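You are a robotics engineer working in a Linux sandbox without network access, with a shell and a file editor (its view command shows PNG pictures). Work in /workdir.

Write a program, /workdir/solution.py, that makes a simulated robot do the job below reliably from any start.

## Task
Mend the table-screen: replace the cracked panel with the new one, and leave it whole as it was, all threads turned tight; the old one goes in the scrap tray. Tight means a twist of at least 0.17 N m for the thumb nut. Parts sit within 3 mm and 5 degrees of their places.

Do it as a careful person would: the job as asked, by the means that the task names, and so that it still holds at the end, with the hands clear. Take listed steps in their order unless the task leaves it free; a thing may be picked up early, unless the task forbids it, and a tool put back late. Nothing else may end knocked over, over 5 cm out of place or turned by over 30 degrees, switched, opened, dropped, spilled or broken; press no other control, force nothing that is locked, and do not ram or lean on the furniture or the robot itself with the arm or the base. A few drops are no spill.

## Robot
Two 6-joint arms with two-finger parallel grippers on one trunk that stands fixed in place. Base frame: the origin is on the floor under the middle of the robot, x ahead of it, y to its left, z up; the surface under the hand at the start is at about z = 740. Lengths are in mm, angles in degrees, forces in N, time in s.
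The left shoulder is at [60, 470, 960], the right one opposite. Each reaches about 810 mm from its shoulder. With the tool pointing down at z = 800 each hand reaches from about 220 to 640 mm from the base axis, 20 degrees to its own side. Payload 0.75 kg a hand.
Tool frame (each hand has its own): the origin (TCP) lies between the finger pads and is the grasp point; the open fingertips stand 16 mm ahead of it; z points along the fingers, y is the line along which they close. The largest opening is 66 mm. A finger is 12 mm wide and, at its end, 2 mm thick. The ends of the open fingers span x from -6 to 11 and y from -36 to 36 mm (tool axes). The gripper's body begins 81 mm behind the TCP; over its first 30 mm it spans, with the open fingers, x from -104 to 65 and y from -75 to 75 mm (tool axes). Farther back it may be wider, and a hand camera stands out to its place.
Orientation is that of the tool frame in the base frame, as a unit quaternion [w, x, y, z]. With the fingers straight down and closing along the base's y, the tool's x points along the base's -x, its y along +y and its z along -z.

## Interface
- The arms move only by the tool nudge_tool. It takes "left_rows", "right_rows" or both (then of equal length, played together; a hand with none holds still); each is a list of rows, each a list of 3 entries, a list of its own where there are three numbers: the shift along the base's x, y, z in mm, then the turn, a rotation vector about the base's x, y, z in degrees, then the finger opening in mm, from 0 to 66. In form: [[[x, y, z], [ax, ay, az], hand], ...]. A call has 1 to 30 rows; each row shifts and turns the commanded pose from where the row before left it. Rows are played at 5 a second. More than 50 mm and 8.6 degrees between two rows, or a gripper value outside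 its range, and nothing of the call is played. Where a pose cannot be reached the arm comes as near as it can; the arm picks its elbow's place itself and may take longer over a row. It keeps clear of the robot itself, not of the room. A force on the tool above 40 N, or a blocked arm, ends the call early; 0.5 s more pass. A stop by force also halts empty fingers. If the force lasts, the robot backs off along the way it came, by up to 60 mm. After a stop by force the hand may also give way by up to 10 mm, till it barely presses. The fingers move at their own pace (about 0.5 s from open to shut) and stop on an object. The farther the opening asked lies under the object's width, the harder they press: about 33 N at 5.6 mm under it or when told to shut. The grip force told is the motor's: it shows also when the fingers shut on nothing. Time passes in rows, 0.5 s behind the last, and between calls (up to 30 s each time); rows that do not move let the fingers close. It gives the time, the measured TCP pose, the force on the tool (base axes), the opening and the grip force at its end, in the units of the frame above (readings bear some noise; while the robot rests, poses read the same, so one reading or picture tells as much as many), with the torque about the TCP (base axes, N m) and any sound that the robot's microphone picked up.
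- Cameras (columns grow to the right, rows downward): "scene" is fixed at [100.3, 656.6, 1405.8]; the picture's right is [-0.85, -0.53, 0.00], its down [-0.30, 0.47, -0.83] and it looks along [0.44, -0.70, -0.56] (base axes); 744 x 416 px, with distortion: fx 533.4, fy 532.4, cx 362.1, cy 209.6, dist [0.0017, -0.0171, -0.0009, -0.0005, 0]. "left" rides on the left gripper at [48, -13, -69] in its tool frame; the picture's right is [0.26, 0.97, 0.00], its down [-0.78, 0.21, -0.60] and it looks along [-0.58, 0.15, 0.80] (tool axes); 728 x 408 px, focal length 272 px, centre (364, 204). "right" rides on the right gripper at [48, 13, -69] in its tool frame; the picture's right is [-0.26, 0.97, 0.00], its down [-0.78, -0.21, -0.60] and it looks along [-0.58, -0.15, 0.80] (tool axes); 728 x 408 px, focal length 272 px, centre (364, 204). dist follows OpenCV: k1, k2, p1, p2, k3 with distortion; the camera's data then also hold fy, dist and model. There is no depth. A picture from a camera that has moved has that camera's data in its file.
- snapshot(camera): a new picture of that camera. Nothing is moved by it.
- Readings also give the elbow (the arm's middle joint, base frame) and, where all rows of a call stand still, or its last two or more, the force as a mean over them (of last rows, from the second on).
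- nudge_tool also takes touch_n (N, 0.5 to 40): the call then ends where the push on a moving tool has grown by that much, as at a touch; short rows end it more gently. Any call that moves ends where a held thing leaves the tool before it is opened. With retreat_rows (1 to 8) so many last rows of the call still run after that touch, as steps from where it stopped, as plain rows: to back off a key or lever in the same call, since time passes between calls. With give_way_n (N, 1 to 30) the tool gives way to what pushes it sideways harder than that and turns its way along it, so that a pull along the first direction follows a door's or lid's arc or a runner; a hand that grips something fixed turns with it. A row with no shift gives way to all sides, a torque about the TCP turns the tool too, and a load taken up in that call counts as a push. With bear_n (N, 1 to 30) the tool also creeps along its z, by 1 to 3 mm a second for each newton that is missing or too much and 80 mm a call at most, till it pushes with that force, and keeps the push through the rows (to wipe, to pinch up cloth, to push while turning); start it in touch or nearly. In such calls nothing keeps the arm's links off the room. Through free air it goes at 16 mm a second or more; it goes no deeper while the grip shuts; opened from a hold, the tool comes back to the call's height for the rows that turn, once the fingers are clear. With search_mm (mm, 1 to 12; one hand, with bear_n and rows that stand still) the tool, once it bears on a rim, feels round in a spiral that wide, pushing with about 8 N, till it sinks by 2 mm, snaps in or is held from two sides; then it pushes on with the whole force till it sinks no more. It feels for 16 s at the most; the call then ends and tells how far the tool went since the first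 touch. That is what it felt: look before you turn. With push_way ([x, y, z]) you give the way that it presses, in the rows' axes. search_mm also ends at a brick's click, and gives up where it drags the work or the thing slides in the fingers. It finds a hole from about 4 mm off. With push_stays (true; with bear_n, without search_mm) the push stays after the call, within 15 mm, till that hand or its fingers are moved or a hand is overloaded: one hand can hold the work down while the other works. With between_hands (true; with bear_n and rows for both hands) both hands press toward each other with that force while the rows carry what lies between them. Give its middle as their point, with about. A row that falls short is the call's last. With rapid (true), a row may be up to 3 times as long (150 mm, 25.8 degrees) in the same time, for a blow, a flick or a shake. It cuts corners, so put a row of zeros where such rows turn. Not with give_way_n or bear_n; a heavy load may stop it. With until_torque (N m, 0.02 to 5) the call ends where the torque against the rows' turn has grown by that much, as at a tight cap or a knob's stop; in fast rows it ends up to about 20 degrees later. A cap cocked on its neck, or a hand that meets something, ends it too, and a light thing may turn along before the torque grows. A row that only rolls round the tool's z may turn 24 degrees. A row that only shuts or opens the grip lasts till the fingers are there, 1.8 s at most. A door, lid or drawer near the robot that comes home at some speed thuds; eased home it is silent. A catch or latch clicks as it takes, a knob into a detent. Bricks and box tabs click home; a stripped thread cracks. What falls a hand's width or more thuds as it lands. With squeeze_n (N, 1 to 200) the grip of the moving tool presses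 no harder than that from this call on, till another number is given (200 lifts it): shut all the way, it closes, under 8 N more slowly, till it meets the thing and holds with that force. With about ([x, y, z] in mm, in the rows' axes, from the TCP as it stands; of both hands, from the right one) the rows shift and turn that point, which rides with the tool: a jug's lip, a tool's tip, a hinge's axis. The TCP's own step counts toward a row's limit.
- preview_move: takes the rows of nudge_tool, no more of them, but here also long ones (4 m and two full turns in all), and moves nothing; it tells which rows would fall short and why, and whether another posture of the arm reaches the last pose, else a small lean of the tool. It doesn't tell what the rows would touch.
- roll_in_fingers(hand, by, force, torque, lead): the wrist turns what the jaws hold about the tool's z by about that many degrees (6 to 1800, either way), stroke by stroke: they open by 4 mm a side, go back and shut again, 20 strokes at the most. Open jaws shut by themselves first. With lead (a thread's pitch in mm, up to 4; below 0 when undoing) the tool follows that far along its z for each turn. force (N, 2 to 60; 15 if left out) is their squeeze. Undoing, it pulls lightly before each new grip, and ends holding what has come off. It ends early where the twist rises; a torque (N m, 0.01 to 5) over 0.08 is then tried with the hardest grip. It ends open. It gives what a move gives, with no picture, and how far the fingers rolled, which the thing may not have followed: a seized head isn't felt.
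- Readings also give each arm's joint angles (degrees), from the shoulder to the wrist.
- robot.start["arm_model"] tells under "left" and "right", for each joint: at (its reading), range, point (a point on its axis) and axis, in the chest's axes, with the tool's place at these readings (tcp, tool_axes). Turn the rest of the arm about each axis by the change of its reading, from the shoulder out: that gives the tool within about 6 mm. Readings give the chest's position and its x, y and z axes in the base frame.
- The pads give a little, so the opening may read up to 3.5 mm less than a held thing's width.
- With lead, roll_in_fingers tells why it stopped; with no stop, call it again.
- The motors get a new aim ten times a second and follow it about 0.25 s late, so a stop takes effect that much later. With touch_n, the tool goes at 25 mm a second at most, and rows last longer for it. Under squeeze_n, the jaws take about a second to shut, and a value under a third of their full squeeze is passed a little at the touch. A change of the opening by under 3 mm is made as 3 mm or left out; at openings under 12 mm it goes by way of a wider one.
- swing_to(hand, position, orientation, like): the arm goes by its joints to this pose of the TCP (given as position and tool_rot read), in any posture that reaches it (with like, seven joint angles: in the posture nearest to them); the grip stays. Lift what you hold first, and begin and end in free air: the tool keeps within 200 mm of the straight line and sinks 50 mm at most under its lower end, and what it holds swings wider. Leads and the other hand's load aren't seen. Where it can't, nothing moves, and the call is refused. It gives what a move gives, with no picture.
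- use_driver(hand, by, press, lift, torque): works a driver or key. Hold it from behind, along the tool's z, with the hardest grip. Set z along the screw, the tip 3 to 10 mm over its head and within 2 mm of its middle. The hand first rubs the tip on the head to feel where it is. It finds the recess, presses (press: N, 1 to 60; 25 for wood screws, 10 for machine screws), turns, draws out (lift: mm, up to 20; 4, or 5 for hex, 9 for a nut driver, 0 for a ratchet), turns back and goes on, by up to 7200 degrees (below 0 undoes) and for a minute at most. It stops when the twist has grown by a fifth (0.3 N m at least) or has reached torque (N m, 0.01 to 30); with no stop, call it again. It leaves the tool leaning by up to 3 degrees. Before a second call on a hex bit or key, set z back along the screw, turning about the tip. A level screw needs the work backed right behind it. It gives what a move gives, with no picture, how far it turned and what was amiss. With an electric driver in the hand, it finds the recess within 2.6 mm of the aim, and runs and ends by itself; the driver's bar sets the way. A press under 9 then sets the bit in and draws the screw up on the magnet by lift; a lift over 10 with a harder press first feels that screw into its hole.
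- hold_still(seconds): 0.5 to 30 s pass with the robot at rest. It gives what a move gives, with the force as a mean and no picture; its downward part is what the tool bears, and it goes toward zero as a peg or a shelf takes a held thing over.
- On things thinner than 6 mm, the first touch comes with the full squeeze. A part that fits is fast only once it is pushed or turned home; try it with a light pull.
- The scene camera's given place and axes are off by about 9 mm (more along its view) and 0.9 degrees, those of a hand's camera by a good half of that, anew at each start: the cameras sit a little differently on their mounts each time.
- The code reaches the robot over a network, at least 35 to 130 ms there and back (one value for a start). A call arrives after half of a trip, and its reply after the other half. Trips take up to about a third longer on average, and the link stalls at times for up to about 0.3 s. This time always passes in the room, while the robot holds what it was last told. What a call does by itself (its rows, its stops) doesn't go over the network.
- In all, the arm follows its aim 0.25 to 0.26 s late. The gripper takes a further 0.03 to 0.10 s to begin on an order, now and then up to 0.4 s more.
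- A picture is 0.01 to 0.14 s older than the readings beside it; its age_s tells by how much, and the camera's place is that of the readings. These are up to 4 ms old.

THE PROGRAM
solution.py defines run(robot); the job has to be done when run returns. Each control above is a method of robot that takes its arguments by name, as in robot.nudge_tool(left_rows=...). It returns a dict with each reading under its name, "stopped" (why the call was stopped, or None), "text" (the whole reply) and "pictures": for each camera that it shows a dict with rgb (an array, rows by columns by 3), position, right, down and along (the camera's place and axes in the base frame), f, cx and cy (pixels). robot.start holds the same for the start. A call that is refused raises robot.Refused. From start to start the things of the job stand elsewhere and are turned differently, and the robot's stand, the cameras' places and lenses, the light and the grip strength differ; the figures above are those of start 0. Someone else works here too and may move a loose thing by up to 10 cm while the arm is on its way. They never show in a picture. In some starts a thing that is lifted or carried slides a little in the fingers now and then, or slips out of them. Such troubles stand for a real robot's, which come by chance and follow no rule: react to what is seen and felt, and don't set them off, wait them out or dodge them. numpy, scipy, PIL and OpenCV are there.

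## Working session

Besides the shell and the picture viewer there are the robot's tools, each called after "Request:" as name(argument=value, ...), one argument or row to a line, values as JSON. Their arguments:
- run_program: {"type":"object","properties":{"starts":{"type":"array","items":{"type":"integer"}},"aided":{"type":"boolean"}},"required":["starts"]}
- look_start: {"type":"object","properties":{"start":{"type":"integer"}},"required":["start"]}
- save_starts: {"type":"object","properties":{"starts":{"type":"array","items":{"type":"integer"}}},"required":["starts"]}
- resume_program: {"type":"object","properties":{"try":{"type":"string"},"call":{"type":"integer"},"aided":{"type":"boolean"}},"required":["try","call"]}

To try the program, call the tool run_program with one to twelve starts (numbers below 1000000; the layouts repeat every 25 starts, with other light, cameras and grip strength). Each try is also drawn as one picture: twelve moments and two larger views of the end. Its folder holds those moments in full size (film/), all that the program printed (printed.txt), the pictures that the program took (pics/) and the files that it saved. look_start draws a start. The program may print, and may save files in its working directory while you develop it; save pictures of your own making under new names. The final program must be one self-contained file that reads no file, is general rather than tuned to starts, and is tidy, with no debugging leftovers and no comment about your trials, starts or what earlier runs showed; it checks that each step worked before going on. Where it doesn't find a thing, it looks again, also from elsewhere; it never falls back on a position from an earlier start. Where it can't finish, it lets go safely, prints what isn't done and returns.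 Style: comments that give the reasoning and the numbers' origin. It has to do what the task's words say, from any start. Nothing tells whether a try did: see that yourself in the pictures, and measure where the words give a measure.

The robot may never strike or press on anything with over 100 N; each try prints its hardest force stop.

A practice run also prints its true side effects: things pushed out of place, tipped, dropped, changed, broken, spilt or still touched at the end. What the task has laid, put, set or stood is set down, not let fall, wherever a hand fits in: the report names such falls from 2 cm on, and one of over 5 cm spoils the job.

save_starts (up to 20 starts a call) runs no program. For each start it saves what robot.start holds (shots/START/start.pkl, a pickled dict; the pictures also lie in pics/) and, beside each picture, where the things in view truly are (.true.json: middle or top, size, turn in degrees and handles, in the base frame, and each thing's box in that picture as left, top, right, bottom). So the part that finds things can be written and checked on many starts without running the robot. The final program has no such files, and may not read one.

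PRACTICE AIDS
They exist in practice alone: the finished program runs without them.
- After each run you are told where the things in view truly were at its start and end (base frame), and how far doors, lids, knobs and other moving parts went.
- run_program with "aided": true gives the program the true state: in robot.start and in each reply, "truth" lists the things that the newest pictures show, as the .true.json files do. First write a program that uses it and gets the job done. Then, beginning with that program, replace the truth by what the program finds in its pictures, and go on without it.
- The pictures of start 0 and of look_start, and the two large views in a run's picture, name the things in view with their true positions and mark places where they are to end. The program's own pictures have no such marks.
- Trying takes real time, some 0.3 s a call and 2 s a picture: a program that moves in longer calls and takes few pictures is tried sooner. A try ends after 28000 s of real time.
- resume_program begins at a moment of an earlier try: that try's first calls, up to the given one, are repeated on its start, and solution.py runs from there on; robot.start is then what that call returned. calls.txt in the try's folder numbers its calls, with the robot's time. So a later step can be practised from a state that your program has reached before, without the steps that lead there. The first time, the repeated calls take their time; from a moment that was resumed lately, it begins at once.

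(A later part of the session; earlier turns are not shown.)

```bash
cd /workdir && cat src/f_work.py
```

```text
# ---------------------------------------------------------------------------------------------
# Looking, travelling, picking and placing
# ---------------------------------------------------------------------------------------------
def eye_pose(camera, target, heading, pitch, distance):
    """The tool's pose that has the target 20 degrees over the picture's middle, clear of the fingers."""
    sight = turn(UP * heading) @ turn([0, pitch, 0])
    axes = sight @ turn([0, -20, 0]) @ np.array([[0, 0, 1], [1, 0, 0], [0, 1, 0]])
    return pose(target - distance * sight[:, 0], axes) @ inv(camera.mount)


def room(tool, load, obstacles):
    """The least gap round a hand's solids (tool frame) at this pose, the table included, which it may touch."""
    moving = [(prism, tool @ frame) for prism, frame in load]
    lowest = min(apply(frame, prism.corners)[:, 2].min() for prism, frame in moving)
    return min(clearance(moving, obstacles), lowest - TABLE + 2)


def hand(opening):
    return [(prism, np.eye(4)) for prism in gripper_shape(round(opening))]


def table_grid(middle, half, step=10.0):
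    """Places on the table round a point, as far as the arms can reach."""
    x, y = np.meshgrid(*(np.arange(m - h, m + h + 1, step) for m, h in zip(middle, half)))
    return np.c_[x.ravel(), y.ravel(), np.full(x.size, TABLE)][x.ravel() < 650]


class Worker:
    """The two arms among the things."""

    def __init__(self, robot, things):
        self.arms = [Arm(robot, "left"), Arm(robot, "right")]
        self.scene = Scene(robot, self.arms, things)

    def other(self, arm):
        return self.arms[arm is self.arms[0]]

    def held(self, arm):
        return next((thing for thing in self.scene.things if thing.parent is arm), None)

    def by_nearness(self, point):
        return sorted(self.arms, key=lambda arm: norm(arm.shoulder - point))

    # -- travelling --

    def load(self, arm):
        things = [thing for thing in self.scene.things if thing.rides_on(arm)]
        to_tool = inv(arm.world())
        return hand(arm.width) + [(prism, to_tool @ frame) for prism, frame in self.scene.solids(things)]

    def obstacles(self, arm, *but):
        things = [thing for thing in self.scene.things if not any(map(thing.rides_on, (arm, *but)))]
        return self.scene.solids(things, [self.other(arm)]) + [(PLATFORM, np.eye(4))]

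    @staticmethod
    def home(arm):
        """High up on the arm's own side, out of the other arm's way."""
        return pose((240, 330 * arm.side, 1080), DOWN)

    @staticmethod
    def raised(arm, tool, by):
        """The pose so much higher, drawn toward the shoulder as far as the reach demands."""
        tool = shifted(tool, UP * by)
        for _ in range(20):
            if arm.stretch(tool) > REACH:
                inward = (arm.shoulder - tool[:3, 3]) * [1, 1, 0]
                tool = shifted(tool, 10 * inward / norm(inward))
        return tool

    def route(self, arm, goal):
        """A path to the goal that keeps 25 mm from everything (less only over its ends), or None."""
        here, load, obstacles = arm.world(), self.load(arm), self.obstacles(arm)
        ends = [(tool[:3, 3], room(tool, load, obstacles) - 3) for tool in (here, goal)]

        def clear(q):
            tool = arm.tool_at(q)
            need = min(25, *(gap + 0.15 * norm((tool[:3, 3] - place) * [1, 1, 0.1]) for place, gap in ends))
            return room(tool, load, obstacles) >= need

        def exits(tool):
            """Ways out of a tight spot: up, or first toward the robot, or first back along the fingers."""
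            starts = [[], [shifted(tool, (-50, 0, 0))], [tool @ pose(-UP * 50)]]
            ways = [start + [self.raised(arm, (start or [tool])[0], by)] * (by > 0)
                    for start in starts for by in (0, 60, 170)]
            ways = [[arm.posture(stop) for stop in way] for way in ways]
            return [way for way in ways if all(q is not None for q in way)]

        def length(stops):
            return sum(15 + norm((b - a) * [1, 1, 1, 0.3, 0.3, 0.1]) for a, b in zip([arm.q] + stops, stops))

        end = arm.posture(goal)
        if end is None:
            return None
        ways = [out + middle + over[::-1] + [end] for out in exits(here) for over in exits(goal)
                for middle in ([], [arm.posture(self.home(arm))])]
        legs = {}
        for stops in sorted(ways, key=length):
            path = [arm.q]
            for start, stop in zip([arm.q] + stops, stops):
                key = (*start, *stop)
                if key not in legs:
                    leg = arm.joint_path(start, stop)
                    free = all(clear(q) and clear((q + last) / 2) for q, last in zip(leg, [start] + leg))
                    legs[key] = leg if free else None
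                if legs[key] is None:
                    break
                path += legs[key]
            else:
                return path[1:]
        return None

    def travel(self, arm, goal):
        path = self.route(arm, goal)
        if path is None:
            raise Trouble(f"the {arm.name} arm has no free way to {np.round(goal[:3, 3])}")
        arm.follow(path)

    def retire(self, arm):
        if norm(between(arm.world(), self.home(arm))) > 30:
            self.travel(arm, self.home(arm))

    # -- looking --

    def face(self, arm, target, heading=0.0, pitch=52.0, distance=340.0, keep_out=()):
        """Take the hand to where it sees the target as nearly like this as it can. False if nowhere."""
        load, obstacles = self.load(arm), self.obstacles(arm) + list(keep_out)
        changes = product((0, 15, -15, 30, -30, 50, -50, 75, -75), (0, 10, -10, 22), (0, 50, -50, 110))
        for change in sorted(changes, key=lambda c: norm(np.divide(c, (25, 12, 60)))):
            tool = eye_pose(arm.camera, target, *np.add((heading, pitch, distance), change))
            if (arm.stretch(tool) < REACH and room(tool, load, obstacles) > 35
                    and arm.posture(tool) is not None):
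                path = self.route(arm, tool)
                if path is not None:
                    arm.follow(path)
                    return True
        return False

    @staticmethod
    def good_side(thing):
        """The heading from which to look at a thing: a thin plate shows best from 45 degrees."""
        return wrap(yaw_of(thing.world()) + 45, 90) if thing.breadth < 5 else 0.0

    def spot(self, arm, thing, near=None):
        """Seek a thing on the table from where the hand is. Gives its likely place and if it is sure."""
        shot = self.scene.shoot(arm)
        places = table_grid((420, 0), (220, 650), 14) if near is None else table_grid(near[:2], (140, 140))
        where, area, shown = self.scene.guess(arm, shot, thing, places)
        if area < 60:
            return None, False
        found = shown > 0.85 and self.scene.confirm(arm, shot, thing, where)
        if found:
            self.scene.note_table(arm, shot)
        return apply(thing.world() if found else where, thing.middle), found

    def search(self, thing):
        """Find a thing on the table: where it is thought to be, and else along the whole table."""
        hint, aims = None, []
        if thing.placed():
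            hint, heading = apply(thing.world(), thing.middle), self.good_side(thing)
            aims = [(hint, wrap(heading + more, 135)) for more in (0, 45, -45)]
        aims += [(np.array([400, y, TABLE + 50]), 0) for y in (0, 250, -250, 450, -450)]
        for count, (target, heading) in enumerate(aims):
            arms = sorted(self.by_nearness(target), key=lambda arm: self.held(arm) is not None)
            near = hint if count == 0 else None
            # What is glimpsed at a picture's border, or edge-on, is then looked at squarely.
            for _ in range(3):
                arm = next((arm for arm in arms if self.make_way(arm) and self.face(arm, target, heading)), None)
                if arm is None:
                    break
                near, found = self.spot(arm, thing, near)
                if found and norm(near - target) < 90 and not thing.edge_on(arm):
                    return arm
                heading = self.good_side(thing) if found else wrap(heading + 40, 135)
                if near is None:
                    break
                target = near
        raise Trouble(f"the {thing.name} is nowhere to be seen")

    def make_way(self, arm):
        """Send the other arm home, if it is free to go."""
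        if self.held(self.other(arm)) is None:
            self.retire(self.other(arm))
        return True

    def see(self, arm, *things):
        """Look at these things and at all that they stand on. Raises Trouble if they aren't there."""
        roots = list(dict.fromkeys(thing.root() for thing in things))
        if self.scene.look(arm, *roots):
            return
        for root in roots:
            self.scene.unsettle(root, 8, 6)
        if not self.scene.look(arm, *roots):
            raise Trouble(f"the {' or the '.join(root.name for root in roots)} isn't seen where it should be")

    def locate(self, arm, thing, distance=300.0):
        """Make sure of where a thing is, with this arm if it can, as someone may have moved it."""
        root = thing.root()
        self.make_way(arm)
        if root.placed():
            self.scene.unsettle(root, 3, 2)
            if (self.face(arm, apply(root.world(), root.middle), self.good_side(root), distance=distance)
                    and self.scene.look(arm, root)):
                self.scene.note_table(arm, self.scene.shot)
                return
        self.search(root)
        self.make_way(arm)

    # -- picking and placing --

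    def reach_round(self, arm, thing, grip, opening, heights):
        """Bring the open fingers down round a thing, looking at it from each of these heights."""
        self.make_way(arm)
        arm.grip(opening)
        for count, height in enumerate(heights):
            goal = thing.world() @ grip @ pose(-UP * height)
            if count == 0:
                self.travel(arm, goal)
            else:
                arm.line(goal, 60)
            self.scene.unsettle(thing.root(), 2, 1)
            self.see(arm, thing)
        arm.line(thing.world() @ grip, 40)
        arm.settle(thing.world() @ grip, 1.0)

    def clasp(self, arm, thing, width, force=200):
        """Shut the fingers on a thing, which reads up to 3.5 mm thinner than it is."""
        arm.grip(0, force)
        if not width - 4.5 < arm.width < width + 2:
            raise Trouble(f"the fingers shut to {arm.width} mm on the {thing.name}")

    def take(self, arm, thing, grip):
        """From now on, reckon the pose of a thing in the fingers from the hand's."""
        self.scene.hand_over(thing, arm, [1, 1, 1, 1, 1, 1])
        # The pads centre the thing between them and turn it square to themselves.
        twist = turn_of(thing.pose[:3, :3] @ grip[:3, :3]) * [0, 1, 0]
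        thing.pose = pose(apply(thing.pose, grip[:3, 3]) * [1, 0, 1], turn(twist)) @ inv(grip)

    def bring(self, arm, where):
        """The tool's pose that has the held thing there."""
        return where @ inv(self.held(arm).pose)

    def rise(self, arm, by, speed=80.0):
        arm.line(shifted(arm.world(), UP * by), speed, learn=self.held(arm) is None)

    @staticmethod
    def back_off(arm, by):
        arm.line(arm.world() @ pose(-UP * by), 80)

    def bare_gap(self):
        """For each cell of the table's map, the way to the nearest one that isn't known to be bare."""
        return 10 * cv2.distanceTransform(np.uint8(self.scene.bare > 0.5), cv2.DIST_L2, 5) - 5

    def on_bare(self, gaps, points):
        cell = (points[..., :2] - self.scene.cells[0, 0, :2]) / 10
        return map_coordinates(gaps, np.moveaxis(cell, -1, 0), order=1)
```

```bash
cd /workdir && cat src/e_scene.py
```

```text
# ---------------------------------------------------------------------------------------------
# What is where: one Kalman filter over both arms' errors and the poses of all things
# ---------------------------------------------------------------------------------------------
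# How far the joints' readings are off (the wrist's most), and what a constant offset leaves
# unexplained at the tool from one posture to the next. Both were measured with the cameras.
OFFSET_DOUBT = [1.5, 1.2, 1.5, 3.5, 3.0, 3.5]
SLACK_DOUBT = [0.3, 0.3, 0.25, 0.9, 0.9, 0.9]
# Things that are in place show 0.7 to 1.0 of their outline, misplaced ones under 0.5. A nut on the
# table may show less, as its shadow has its colour, but nothing else there could pass for it.
SURE, SURE_OF_NUT = 0.6, 0.45


def on_table(shift, yaw):
    """Doubt about a thing that stands upright on the table."""
    return [0.1, 0.1, yaw, shift, shift, 0.3]


class Thing:
    """A rigid thing. Its pose is kept in the frame of what bears it: table, hand or stand."""

    def __init__(self, name, shape, rest=None, yaws=range(0, 180, 9)):
        self.name, self.shape = name, shape
        self.rest = np.eye(4) if rest is None else rest  # its pose on the table, but for place and turn
        self.yaws = yaws                                 # the turns that look different
        corners = np.concatenate([prism.corners for prism in shape])
        self.middle = (corners.min(0) + corners.max(0)) / 2
        self.breadth = np.ptp(corners, axis=0)[:2].min() / 2
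        self.parent, self.pose = None, None

    def world(self):
        return self.pose if self.parent is None else self.parent.world() @ self.pose

    def placed(self):
        return self.pose is not None and (not isinstance(self.parent, Thing) or self.parent.placed())

    def root(self):
        """The thing that rests on the table or in a hand and bears this one, or this one itself."""
        return self.parent.root() if isinstance(self.parent, Thing) else self

    def edge_on(self, arm):
        """If this is a plate, and the arm's camera is within 12 degrees of its plane."""
        sight = (inv(self.world()) @ arm.world() @ arm.camera.mount)[:3, 3] - self.middle
        return self.breadth < 5 and abs(sight[0]) < 0.2 * norm(sight)

    def rides_on(self, other):
        return other in (self, self.parent) or (isinstance(self.parent, Thing) and self.parent.rides_on(other))


class Scene:
    def __init__(self, robot, arms, things):
        self.robot, self.arms, self.things = robot, arms, things
        self.slot = {arm: 12 * k for k, arm in enumerate(arms)}
        self.slot.update({thing: 12 * len(arms) + 6 * k for k, thing in enumerate(things)})
        self.cov = np.diag(np.square((OFFSET_DOUBT + SLACK_DOUBT) * len(arms) + [1.0] * 6 * len(things)))
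        self.random = np.random.default_rng(0)
        self.cells = np.stack(np.meshgrid(np.arange(150, 700, 10.0), np.arange(-700, 800, 10.0), TABLE,
                                          indexing="ij"), -1)[:, :, 0]
        self.bare = np.zeros(self.cells.shape[:2], np.float32)  # where bare table has been seen

    def group(self, thing):
        """The thing, and all that rides on it."""
        return [thing] + [other for other in self.things if other is not thing and other.rides_on(thing)]

    def put(self, thing, parent, where, doubt):
        """Start a thing's pose anew, in its parent's frame."""
        block = slice(self.slot[thing], self.slot[thing] + 6)
        self.cov[block], self.cov[:, block] = 0, 0
        thing.parent, thing.pose = parent, where
        self.loosen(thing, doubt)

    def hand_over(self, thing, parent, doubt):
        where = thing.world()
        self.put(thing, parent, where if parent is None else inv(parent.world()) @ where, doubt)

    def loosen(self, thing, doubt, frame=None):
        """A thing may have moved by about so much, in its own axes or in those of this frame."""
        block = slice(self.slot[thing], self.slot[thing] + 6)
        axes = np.eye(6) if frame is None else carry(inv(thing.world()) @ frame)
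        self.cov[block, block] += axes @ np.diag(np.square(doubt)) @ axes.T

    def unsettle(self, thing, shift, spin):
        """A thing may have slid by about so much: on the table, or else between the finger pads."""
        if thing.parent in self.arms and thing.name != "screen":
            self.loosen(thing, [spin / 5, spin, spin / 5, shift, shift / 8, shift], thing.parent.world())
        else:
            self.loosen(thing, on_table(shift, spin), pose(thing.world()[:3, 3]))

    def age(self):
        """The farther an arm has moved, the less its last picture says about its slack."""
        for arm in self.arms:
            kept = np.exp(-arm.travel / 40)
            block = slice(self.slot[arm] + 6, self.slot[arm] + 12)
            self.cov[block] *= kept
            self.cov[:, block] *= kept
            self.cov[block, block] += (1 - kept ** 2) * np.diag(np.square(SLACK_DOUBT))
            arm.slack = twisted(np.eye(4), kept * between(np.eye(4), arm.slack))
            arm.travel = 0.0

    def sway(self, frame):
        """The twist (base frame) of an arm's tool or a thing for each entry of the state."""
        if frame is None:
            return np.zeros((6, len(self.cov)))
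        at, where = self.slot[frame], frame.world()
        if isinstance(frame, Thing):
            out = self.sway(frame.parent)
            out[:, at:at + 6] = carry(where)
        else:
            out = self.sway(None)
            tool, slopes = frame.forward(frame.q + frame.offsets)
            out[:, at:at + 6] = carry(pose(tool[:3, 3])) @ slopes
            out[:, at + 6:at + 12] = carry(where)
        return out

    def state(self):
        return ([(arm.offsets, arm.slack) for arm in self.arms], [thing.pose for thing in self.things])

    def set_state(self, state, change):
        for arm, (offsets, slack) in zip(self.arms, state[0]):
            at = self.slot[arm]
            arm.offsets, arm.slack = offsets + change[at:at + 6], twisted(slack, change[at + 6:at + 12])
        for thing, where in zip(self.things, state[1]):
            at = self.slot[thing]
            thing.pose = None if where is None else twisted(where, change[at:at + 6])

    def shoot(self, arm):
        picture = self.robot.snapshot(camera=arm.name)["pictures"][arm.name]
        return Shot(arm.camera, picture["rgb"], arm.width)

    def outline(self, arm, shot, things):
        """The outline of these things in the picture, and for each of its points the thing."""
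        eye = inv(arm.world() @ arm.camera.mount)
        owners, solids = [], []
        for thing in self.things:
            if thing.placed() and thing.shape[0].paint != NOTHING:
                frame = eye @ thing.world()
                from_above = thing.edge_on(arm) and abs(inv(frame)[1, 3]) < PANEL_HALF + 20
                shape = PANEL_FROM_ABOVE if from_above else thing.shape
                owners += [thing] * len(shape)
                solids += [(prism, frame) for prism in shape]
        wanted = [k for k, thing in enumerate(owners) if thing in things and solids[k][0].trust]
        for other in self.arms:
            if other is not arm:
                solids += [(prism, eye @ other.world()) for prism in gripper_shape(round(other.width))]
        outline = Outline(shot, solids, wanted)
        return outline, np.array([things.index(owners[k]) for k in outline.solid], int)

    def relative(self, arm, thing):
        """The thing's twist as the arm's camera sees it, for each entry of the state."""
        return carry(inv(arm.world() @ arm.camera.mount)) @ (self.sway(thing) - self.sway(arm))

    def seek(self, arm, shot, thing, things, near):
        """The change of state that lays a thing's outline best on its paint, within the doubt."""
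        outline, _ = self.outline(arm, shot, [other for other in things if other.rides_on(thing)])
        if len(outline.points) < 5:
            return np.zeros(len(self.cov))
        pick = np.linspace(0, len(outline.points) - 1, min(120, len(outline.points))).astype(int)
        points, normals, paints = outline.points[pick], outline.normals[pick], outline.paint[pick]
        weight = (outline.sign * outline.weight)[pick] / outline.weight[pick].sum()
        middle = pose(points.mean(0))
        view = carry(inv(middle)) @ self.relative(arm, thing)
        doubt = view @ self.cov @ view.T + 1e-6 * np.eye(6)
        slope = arm.camera.slope(points, normals) @ carry(middle)
        best, spread = np.zeros(6), 1.5 * doubt
        if near:
            # The thing lies on its paint already; just its depth and its turn are still open.
            spread = inv(inv(spread) + np.diag(1 / np.array([8, 8, 8, 12, 12, 30.0]) ** 2))
        for _ in range(6):
            # Candidates are drawn closer and closer round the best, on less and less blur.
            blur = np.sqrt(np.mean(((slope @ spread) * slope).sum(1)))
            if blur < 1.2:
                break
            twists = self.random.multivariate_normal(best, spread, 2500)
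            moved = np.einsum("kij,nj->kni", turn(twists[:, :3]), points - middle[:3, 3])
            pixels = arm.camera.pixel(moved + middle[:3, 3] + twists[:, None, 3:])
            score = -0.004 * ((twists @ inv(doubt)) * twists).sum(1)
            width = np.clip(blur / 6, 1.0, 4.0)
            for paint in np.unique(paints):
                soft, these = cv2.GaussianBlur(shot.paint[paint], (0, 0), width), paints == paint
                at, way = pixels[:, these], (1.5 + width) * normals[these]
                score += (sample(soft, at - way) - sample(soft, at + way)) * shot.free(at, 0) @ weight[these]
            top = twists[np.argsort(-score)[:25]]
            best, spread = top[:3].mean(0), 0.7 * np.cov(top.T) + 0.05 * spread
        return self.cov @ view.T @ np.linalg.solve(doubt, best)

    def fit(self, arm, shot, things, near=False):
        """Fit the things' outlines to a picture. If it doesn't bear them out, nothing is changed."""
        self.age()
        start, change = self.state(), np.zeros(len(self.cov))
        for thing in things:
            if not any(thing is not other and thing.rides_on(other) for other in things):
                change += self.seek(arm, shot, thing, things, near)
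                self.set_state(start, change)
        known = inv(self.cov)
        for reach in (6, 4, 2.5, 2, 2):
            outline, owner = self.outline(arm, shot, things)
            if not len(owner):
                break
            way, found = shot.find_edges(outline, reach)
            slope = arm.camera.slope(outline.points, outline.normals)
            rows = np.zeros((len(way), len(change)))
            for k, thing in enumerate(things):
                rows[owner == k] = slope[owner == k] @ self.relative(arm, thing)
            step = np.zeros(len(change))
            for _ in range(3):
                # Edges are found to 0.2 px, but errors of the shapes are common to many points,
                # so each counts as 0.7 px; and points far off the fit count less and less.
                miss = way - rows @ step
                trust = found * outline.weight / 0.7 ** 2 / (1 + (3 * miss / reach) ** 2)
                gained = rows.T @ (rows * trust[:, None])
                step = np.linalg.solve(known + gained, rows.T @ (trust * way) - known @ change)
            change += step
            self.set_state(start, change)
        self.shares = {thing: 0.0 for thing in things}
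        self.seen = {thing: 0.0 for thing in things}
        share = 0.0
        if len(owner):
            borne = outline.weight * found * (np.abs(way - rows @ step) < 1.2)
            # Less than about 25 px of outline says too little to call a thing found.
            for k, thing in enumerate(things):
                self.seen[thing] = outline.weight[owner == k].sum()
                self.shares[thing] = borne[owner == k].sum() / max(self.seen[thing], 5)
            share = borne.sum() / max(outline.weight.sum(), 5)
        self.surprise = np.sqrt(change @ known @ change)
        fits = share > (SURE_OF_NUT if all(thing.shape[0].paint == BRASS for thing in things) else SURE)
        if fits:
            self.cov = inv(known + gained)
            self.cov = (self.cov + self.cov.T) / 2
        else:
            self.set_state(start, 0 * change)
        self.share = share
        return fits

    def look(self, arm, *things):
        """Take a picture and fit these things, with all that rides on them. True if they fit."""
        self.shot = self.shoot(arm)
        return self.fit(arm, self.shot, [other for thing in things for other in self.group(thing)])

    def covered(self, arm, shot, things):
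        """The pixels behind the hand's own fingers, the other gripper or one of these things."""
        eye, mask = inv(arm.world() @ arm.camera.mount), shot.mask.copy()
        for prism, frame in self.solids(things, [other for other in self.arms if other is not arm]):
            points = apply(eye @ frame, np.r_[prism.corners, prism.points])
            points = points[points[:, 2] > 15]
            if len(points) > 2:
                cv2.fillConvexPoly(mask, cv2.convexHull(np.int32(arm.camera.pixel(points))), 1)
        return cv2.dilate(mask, np.ones((5, 5), np.uint8))

    def note_table(self, arm, shot):
        """Enter into the map where the picture shows bare table, and where something else."""
        points = apply(inv(arm.world() @ arm.camera.mount), self.cells)
        pixels = arm.camera.pixel(points)
        seen = shot.free(pixels) & (points[..., 2] > 20) & (norm(points, axis=2) < 650)
        seen &= sample(self.covered(arm, shot, self.things), pixels) == 0
        # The median wipes out specks of paint, which are up to 8 mm wide.
        wood = cv2.medianBlur(np.uint8(255 * shot.paint[WOOD]), 13) / 255
        self.bare[seen] = sample(wood, pixels)[seen]

    def guess(self, arm, shot, thing, places):
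        """Try a thing at all these places on the table: where do its paints agree best?

        Gives the pose, the area that agrees (pixels) and the share of it that is in view there.
        """
        eye = inv(arm.world() @ arm.camera.mount)
        places = places[np.abs(arm.camera.pixel(apply(eye, places)) / arm.camera.size - 0.5).max(1) < 0.6]
        places = places[places[:, 0] > TABLE_FRONT + thing.breadth]
        if not len(places):
            return None, 0.0, 0.0
        before = thing.parent, thing.pose
        thing.parent, thing.pose = None, thing.rest
        group = self.group(thing)
        patches = [(prism.paint, *prism.patches(self.random), frame)
                   for prism, frame in self.solids(group) if prism.trust]
        thing.parent, thing.pose = before
        points = np.concatenate([apply(frame, at) for _, at, _, frame in patches])
        areas = np.concatenate([area @ frame[:3, :3].T for _, _, area, frame in patches])
        paints = np.concatenate([[paint] * len(at) for paint, at, _, _ in patches])
        # A pixel counts for its own paint, and against where it has none of the group's paints.
        alien = 1 - np.max([shot.paint[paint] for paint in set(paints)], 0)
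        free = 1 - self.covered(arm, shot, [])
        free[[0, -1]], free[:, [0, -1]] = 0, 0
        open_to_it = free * (1 - self.covered(arm, shot, [other for other in self.things if other not in group]))
        maps = np.zeros((OTHER,) + free.shape, np.float32)
        for paint in set(paints):
            maps[paint] = cv2.GaussianBlur(shot.paint[paint] - alien, (0, 0), 2) * open_to_it
        if points[:, 2].max() < 35:
            # Round a low thing its paint has to end, or else any wide dark patch would do as the tray.
            angles = np.arange(40) * 9 * RAD
            ring = np.c_[np.cos(angles), np.sin(angles), 0 * angles]
            ring *= (np.abs(points).max(0) * 1.2 + 8) / np.abs(ring).max(1, keepdims=True)
            points, paints = np.r_[points, ring], np.r_[paints, [NOTHING] * len(ring)]
            areas = np.r_[areas, np.tile(UP * np.maximum(areas[:, 2], 0).sum() / len(ring), (len(ring), 1))]
            maps[NOTHING] = cv2.GaussianBlur(alien - 1, (0, 0), 2) * free
        origins, best = apply(eye, places), (None, 0.0, 0.0)
        for yaw in thing.yaws:
            axes = eye[:3, :3] @ turn(UP * yaw)
            at = np.float32(origins[:, None] + points @ axes.T)
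            size = np.maximum(-(at * (areas @ axes.T)).sum(2), 0) / np.maximum(at[..., 2], 50) ** 3
            column, row = np.int32(np.clip(arm.camera.pixel(at) + 0.5, 0, arm.camera.size - 1)).T
            scores = (maps[paints[:, None], row, column] * size.T).sum(0) * arm.camera.f ** 2
            k = scores.argmax()
            if scores[k] > best[1]:
                best = (upright(*places[k], yaw) @ thing.rest, scores[k],
                        np.average(free[row[:, k], column[:, k]], weights=size[k] * (paints != NOTHING)))
        return best

    def confirm(self, arm, shot, thing, where):
        """Fit a thing that was guessed to rest there on the table. True if it does."""
        before = thing.parent, thing.pose, self.cov.copy()
        self.put(thing, None, where, [0.01] * 6)
        self.unsettle(thing, 30, 10)
        if self.fit(arm, shot, self.group(thing), near=True):
            return True
        thing.parent, thing.pose, self.cov = before
        return False

    def solids(self, things, arms=()):
        """All prisms of these things and grippers, each with its pose."""
        out = [(prism, thing.world()) for thing in things if thing.placed() for prism in thing.shape]
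        return out + [(prism, arm.world()) for arm in arms for prism in gripper_shape(round(arm.width))]


def clearance(moving, fixed, enough=40.0):
    """About the least gap between two sets of solids; below 0 where they meet."""
    least = enough
    if not fixed:
        return least
    middles = np.array([apply(frame, prism.middle) for prism, frame in fixed])
    radii = np.array([prism.radius for prism, _ in fixed])
    for prism, frame in moving:
        apart = norm(middles - apply(frame, prism.middle), axis=1) - radii - prism.radius
        for k in np.flatnonzero(apart < least):
            other, other_frame = fixed[k]
            relative = inv(other_frame) @ frame
            # One face of the other prism with all corners well beyond it settles the matter.
            if (apply(relative, prism.corners) @ other.normals.T - other.levels).min(0).max() < least:
                least = min(least, other.gap(apply(relative, prism.points)).min(),
                            prism.gap(apply(inv(relative), other.points)).min())
    return least
```

```bash
cd /workdir && cat src/d_arm.py
```

```text
# ---------------------------------------------------------------------------------------------
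# Arms
# ---------------------------------------------------------------------------------------------
JOINTS = [0, 1, 3, 4, 5, 6]  # of the seven that are read; the third is fixed
# From shoulder to wrist is 606 mm with the elbow straight. The last 13 mm take 24 degrees of
# the elbow, where the arm is no longer to be steered finely.
REACH = 593.0


class Friction:
    """How far each joint stops short of its aim: a sag by its load, and friction against its way.

    The lag is the sum of five terms, each with a factor that a Kalman filter learns: the load,
    the way, the way times the load, and two more that hold only near the present posture.
    """
    HALF = np.array([0.17, 0.75, 0.4, 0.2, 0.2, 0.22])  # usual friction, in degrees of lag

    def __init__(self):
        self.factors = np.zeros((6, 5))
        self.factors[:, 1] = self.HALF
        self.factors[1:3, 0] = 0.6
        self.cov = np.array([np.diag(np.square(half * np.array([1, 0.4, 0.3, 0.3, 0.1]))) for half in self.HALF])

    @staticmethod
    def terms(load, way):
        return np.c_[load, way, way * np.abs(load), np.ones(6), way]

    def lag(self, load, way):
        return (self.terms(load, way) * self.factors).sum(1)

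    def forget(self, travel):
        """What holds near one posture fades over some 20 degrees of travel."""
        kept = np.exp(-travel / 20)
        fade = np.array([1, 1, 1, kept, kept])
        self.factors *= fade
        self.cov *= np.outer(fade, fade)
        self.cov += (1.01 - kept ** 2) * self.HALF[:, None, None] ** 2 * np.diag([0, 0, 0, 0.2, 0.1]) ** 2

    def learn(self, load, way, lag, moved):
        terms = self.terms(load, way)
        miss = np.clip(lag - self.lag(load, way), -1, 1)
        for j in np.flatnonzero(way):
            if abs(moved[j]) < 0.01:
                miss[j] += 0.15 * way[j] * self.HALF[j]  # it has not moved: the friction is still higher
            gain = self.cov[j] @ terms[j] / (terms[j] @ self.cov[j] @ terms[j] + 0.1 ** 2)
            self.factors[j] += gain * miss[j]
            self.cov[j] -= np.outer(gain, terms[j] @ self.cov[j])


class Arm:
    """One arm. Joint readings are off by constant offsets, which the Scene learns from pictures.

    Each joint also stops short of its aim by its friction, up to a degree (8 mm at the hand).
    The arm keeps track of its aim and of that lag both ways, and aims beyond by just as much.
    """

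    def __init__(self, robot, name):
        start = robot.start
        model = start["arm_model"][name]
        chest = pose(start["chest position"], np.array(start["chest axes"]).T)
        self.robot, self.name = robot, name
        self.side = 1 if name == "left" else -1
        self.axes = np.array(model["axis"])[JOINTS] @ chest[:3, :3].T
        self.axes /= norm(self.axes, axis=1)[:, None]
        self.pivots = apply(chest, np.array(model["point"])[JOINTS])
        self.at = np.array(model["at"])[JOINTS]
        self.limits = np.array(model["range"])[JOINTS]
        self.rest = chest @ pose(model["tcp"], Rotation.from_matrix(np.array(model["tool_axes"]).T).as_matrix())
        self.shoulder = self.pivots[1]
        self.hand_length = norm(self.rest[:3, 3] - self.pivots[4])
        self.spin = np.sign(self.axes[5] @ self.rest[:3, 2])  # the last joint's way about the tool's z
        self.offsets = np.zeros(6)
        self.slack = np.eye(4)  # what the offsets leave unexplained at this posture
        self.travel = 0.0       # joint travel since the last picture
        self.read(start)
        self.camera = Camera(start["pictures"][name], self.forward(self.q)[0])
        self.opening = 66.0
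        self.friction = Friction()
        self.aim, self.command = self.q.copy(), self.forward(self.q)[0]

    # -- geometry --

    def forward(self, q):
        """The tool's pose at these joint angles, and its twist for a degree of each joint."""
        frame, axes, pivots = np.eye(4), [], []
        for axis, pivot, spin in zip(self.axes, self.pivots, turn(self.axes * (q - self.at)[:, None])):
            axes.append(frame[:3, :3] @ axis)
            pivots.append(frame[:3, :3] @ pivot + frame[:3, 3])
            frame = frame @ pose(pivot - spin @ pivot, spin)
        tool = frame @ self.rest
        return tool, np.r_[np.array(axes).T, np.cross(axes, tool[:3, 3] - np.array(pivots)).T * RAD]

    def stretch(self, tool):
        return norm(tool[:3, 3] - self.hand_length * tool[:3, 2] - self.shoulder)

    def solve(self, tool, seed):
        """The joint angles nearest to the seed that give this pose, or None."""
        if self.stretch(tool) > REACH + 10:
            return None
        q = np.array(seed, float)
        scale = np.array([4, 4, 4, 1, 1, 1.0])
        for _ in range(60):
            now, slopes = self.forward(q)
            miss = between(now, tool) * scale
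            if norm(miss) < 0.01:
                return q
            slopes = slopes * scale[:, None]
            step = np.linalg.solve(slopes.T @ slopes + 0.01 * np.eye(6), slopes.T @ miss)
            q += step * min(1, 15 / np.abs(step).max())
        return None

    def posture(self, tool, seed=None):
        """Joint readings that put the tool truly there, clear of the joints' limits, or None."""
        if seed is None:
            # Elbow up and wrist bent down, with the waist turned to the wrist.
            wrist = tool[:3, 3] - self.hand_length * tool[:3, 2] - self.shoulder
            waist = np.degrees(np.arctan2(wrist[1], wrist[0])) * self.axes[0, 2]
            seed = [waist, 20, 70, 0, 80, 0]
            seed[5] = np.clip(between(self.forward(seed)[0], tool)[:3] @ tool[:3, 2] * self.spin, -150, 150)
        q = self.solve(tool @ inv(self.slack), seed + self.offsets)
        if q is None:
            return None
        q -= self.offsets
        if abs(q[5]) > 180:
            q[5] = wrap(q[5])
        inside = (q > self.limits[:, 0] + 2).all() and (q < self.limits[:, 1] - 2).all()
        return q if inside else None

    def tool_at(self, q):
        return self.forward(q + self.offsets)[0] @ self.slack

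    def world(self):
        return self.tool_at(self.q)

    def read(self, reply):
        def get(key):
            return np.array(reply[self.name + "_" + key], float)
        # Angles are told to 0.1 degree, the place to 0.1 mm: together they are finer than either.
        told = pose(get("position"), Rotation.from_quat(np.roll(get("tool_rot"), -1)).as_matrix())
        q = get("joint angles")[JOINTS]
        tool, slopes = self.forward(q)
        weight = np.array([0.25, 0.25, 0.25, 0.1, 0.1, 0.1])
        q += np.linalg.solve(slopes.T @ (slopes * weight[:, None]) + np.eye(6),
                             slopes.T @ (weight * between(tool, told)))
        if hasattr(self, "q"):
            self.travel += norm((q - self.q) * [1, 1, 1, 1, 1, 0.3])
        self.q = q
        self.width, self.squeeze = float(get("grip_width")), float(get("grasp_force"))
        self.twist = float(get("torque") @ told[:3, 2])

    # -- motion --

    def loads(self, q):
        """Gravity's torque on each joint, as a share of about the most that it can be."""
        tool, slopes = self.forward(q)
        sink = slopes[5] / RAD + np.cross(slopes[:3].T, -0.6 * self.hand_length * tool[:3, 2])[:, 2]
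        return sink / [530, 530, 300, 80, 80, 80]

    def row_to(self, aim, opening):
        """The row that takes the command to this aim. The robot rounds shifts to 0.1 mm."""
        step = between(self.command, self.forward(aim)[0])
        shift, spin = np.round(step[3:], 1), np.round(step[:3], 2)
        self.command = pose(self.command[:3, 3] + shift, turn(spin) @ self.command[:3, :3])
        self.aim, self.opening = np.array(aim), opening
        return [shift.tolist(), spin.tolist(), float(opening)]

    def send(self, aims, opening=None, **options):
        """Play joint aims, one a row."""
        opening = self.opening if opening is None else opening
        aims = [part for last, aim in zip([self.aim] + aims, aims) for part in self.split(last, aim)]
        for k in range(0, len(aims), 30):
            rows = [self.row_to(aim, opening) for aim in aims[k:k + 30]]
            reply = self.robot.nudge_tool(**{self.name + "_rows": rows}, **options)
            self.read(reply)
            if reply["stopped"]:
                # A stop leaves the robot's aim unknown; a swing to where the arm is sets it anew.
                self.swing(self.at_ease())
                raise Trouble(f"the {self.name} arm was {reply['stopped']}")

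    def swing(self, q):
        """Go to these joint readings by swing_to, which makes the robot's aim known."""
        told = self.forward(q)[0]
        quaternion = np.roll(Rotation.from_matrix(told[:3, :3]).as_quat(), 1)
        self.read(self.robot.swing_to(hand=self.name, position=told[:3, 3].tolist(),
                                      orientation=quaternion.tolist(), like=np.insert(q, 2, 0).tolist()))
        self.aim, self.command = np.array(q), told

    def follow(self, path, learn=True, ease=True):
        """Go through these joint readings, one a row. Then ease the joints, or else keep pushing."""
        before = self.q.copy()
        steps = np.diff([before] + list(path), axis=0)
        # A joint that has under 0.04 degrees to go (0.3 mm at the hand) is left alone.
        live = np.abs(np.array(path) - before).max(0) > 0.04
        way, aims = np.zeros(6), []
        for k, q in enumerate(path):
            ahead = steps[k:k + 2].sum(0)
            way = np.where(live & (np.abs(ahead) > 0.003), np.sign(ahead), way)
            lag = self.friction.lag(self.loads(q), way)
            if k == 0 and len(path) > 1:
                aims.append(before + lag)  # the first row only takes up the friction
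            aims.append(q + lag)
        pull, load = aims[-1], self.loads(path[-1])
        aims += [pull, path[-1] + self.friction.lag(load, 0 * way) if ease else pull]
        self.send(aims)
        if np.abs(self.q - path[-1]).max() > 6:
            self.swing(self.at_ease())
            raise Trouble(f"the {self.name} arm fell short")
        self.friction.forget(norm(self.q - before))
        if learn:
            self.friction.learn(load, way, pull - self.q, self.q - before)

    def split(self, start, aim):
        """Aims that lead on to this one by steps within a row's 50 mm and 8.6 degrees."""
        step = between(self.forward(start)[0], self.forward(aim)[0])
        only_rolls = norm((aim - start)[:5]) < 1e-6
        if norm(step[:3]) < (23.5 if only_rolls else 8.5) and norm(step[3:]) < 49:
            return [aim]
        middle = (start + aim) / 2
        return self.split(start, middle) + self.split(middle, aim)

    @staticmethod
    def paced(count):
        """Fractions of the way for so many full rows, with a gentle start and end."""
        pace = np.array([1.0] if count <= 1 else [0.5] + [1.0] * (count - 1) + [0.5, 0.2])
        return np.cumsum(pace) / pace.sum()

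    def straight(self, start, goal, speed):
        """The tool's poses, one a row, on a straight line (speed in mm/s)."""
        step = between(start, goal)
        count = int(np.ceil(5 * max(norm(step[3:]) / speed, norm(step[:3]) / 30)))
        return [pose(start[:3, 3] + part * step[3:], turn(part * step[:3]) @ start[:3, :3])
                for part in self.paced(count)]

    def trace(self, tools, q):
        """The postures that lead on from this one through these poses without a jump, or None."""
        path = [q]
        for tool in tools:
            path.append(self.posture(tool, path[-1]))
            if path[-1] is None or np.abs(path[-1] - path[-2]).max() > 60:
                return None
        return path[1:]

    def smooth(self, stops):
        """If straight lines through these poses keep well off the joints' limits and a straight wrist."""
        q = self.posture(stops[0])
        tools = [tool for start, goal in zip(stops, stops[1:]) for tool in self.straight(start, goal, 150)]
        path = None if q is None else self.trace(tools, q)
        return path is not None and all(q[4] > 20 and (np.abs(q - self.limits.T) > 8).all() for q in path)

    def line(self, goal, speed=100.0, **manner):
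        path = self.trace(self.straight(self.world(), goal, speed), self.q)
        if path is None:
            raise Trouble(f"the {self.name} arm can't reach {np.round(goal[:3, 3])}")
        self.follow(path, **manner)

    def touch_down(self, goal, beyond):
        """Lower the tool by short steps toward a pose till it is held up. False if it sinks this far past.

        Friction hides a light touch from the force reading, but the soft arm simply stays behind.
        A step presses with 15 N at most, even near the shoulder, where the arm gives 2.2 N/mm.
        """
        stalls = 0
        while stalls < 2:
            height = self.world()[2, 3]
            if height < goal[2, 3] - beyond:
                return False
            self.line(shifted(goal, UP * (height - goal[2, 3] - 5 - 2 * stalls)), 25, learn=False)
            stalls = stalls + 1 if self.world()[2, 3] > height - 1.5 else 0
        return True

    def joint_path(self, start, stop, speed=200.0):
        """Rows from one posture to another by the joints, which keeps them inside their limits."""
        here = self.tool_at(start)
        step = between(here, self.tool_at(stop))
        rows = max(5 * norm(step[3:]) / speed, norm(step[:3]) / 7.5, np.abs(stop - start).max() / 7.5)
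        path = []
        for part in self.paced(int(np.ceil(rows))):
            q = start + (stop - start) * part
            # Where the hand doesn't turn, it is mostly close to something, and goes straight.
            straight = None if norm(step[:3]) > 1 else self.posture(shifted(here, part * step[3:]), q)
            path.append(q if straight is None else straight)
        return path

    def settle(self, goal, within=0.8, tries=3):
        """Correct till the tool is at the goal. Returns how far off it stays.

        A small move ends about 1 mm from its aim, by chance, so it is simply made again.
        """
        for k in range(tries + 1):
            miss = between(self.world(), goal)
            off = max(norm(miss[3:] * [1, 1, 0.6]), 1.2 * norm(miss[:3]))
            if off < within or k == tries:
                return off
            self.line(goal, 30)

    def at_ease(self):
        """The aim at which the joints stay where they are, and push on nothing."""
        return self.q + self.friction.lag(self.loads(self.q), np.zeros(6))

    def relax(self):
        self.send([self.at_ease()])

    def grip(self, opening, force=None):
        self.send([self.aim], opening, **({} if force is None else {"squeeze_n": force}))

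    def roll(self, to):
        """Turn the last joint alone, so that friction holds the rest of the arm where it is."""
        start, by = self.aim.copy(), to - self.aim[5]
        count = max(1, int(np.ceil(abs(by) / 23)))
        self.send([start + [0, 0, 0, 0, 0, by * (k + 1) / count] for k in range(count)])
```

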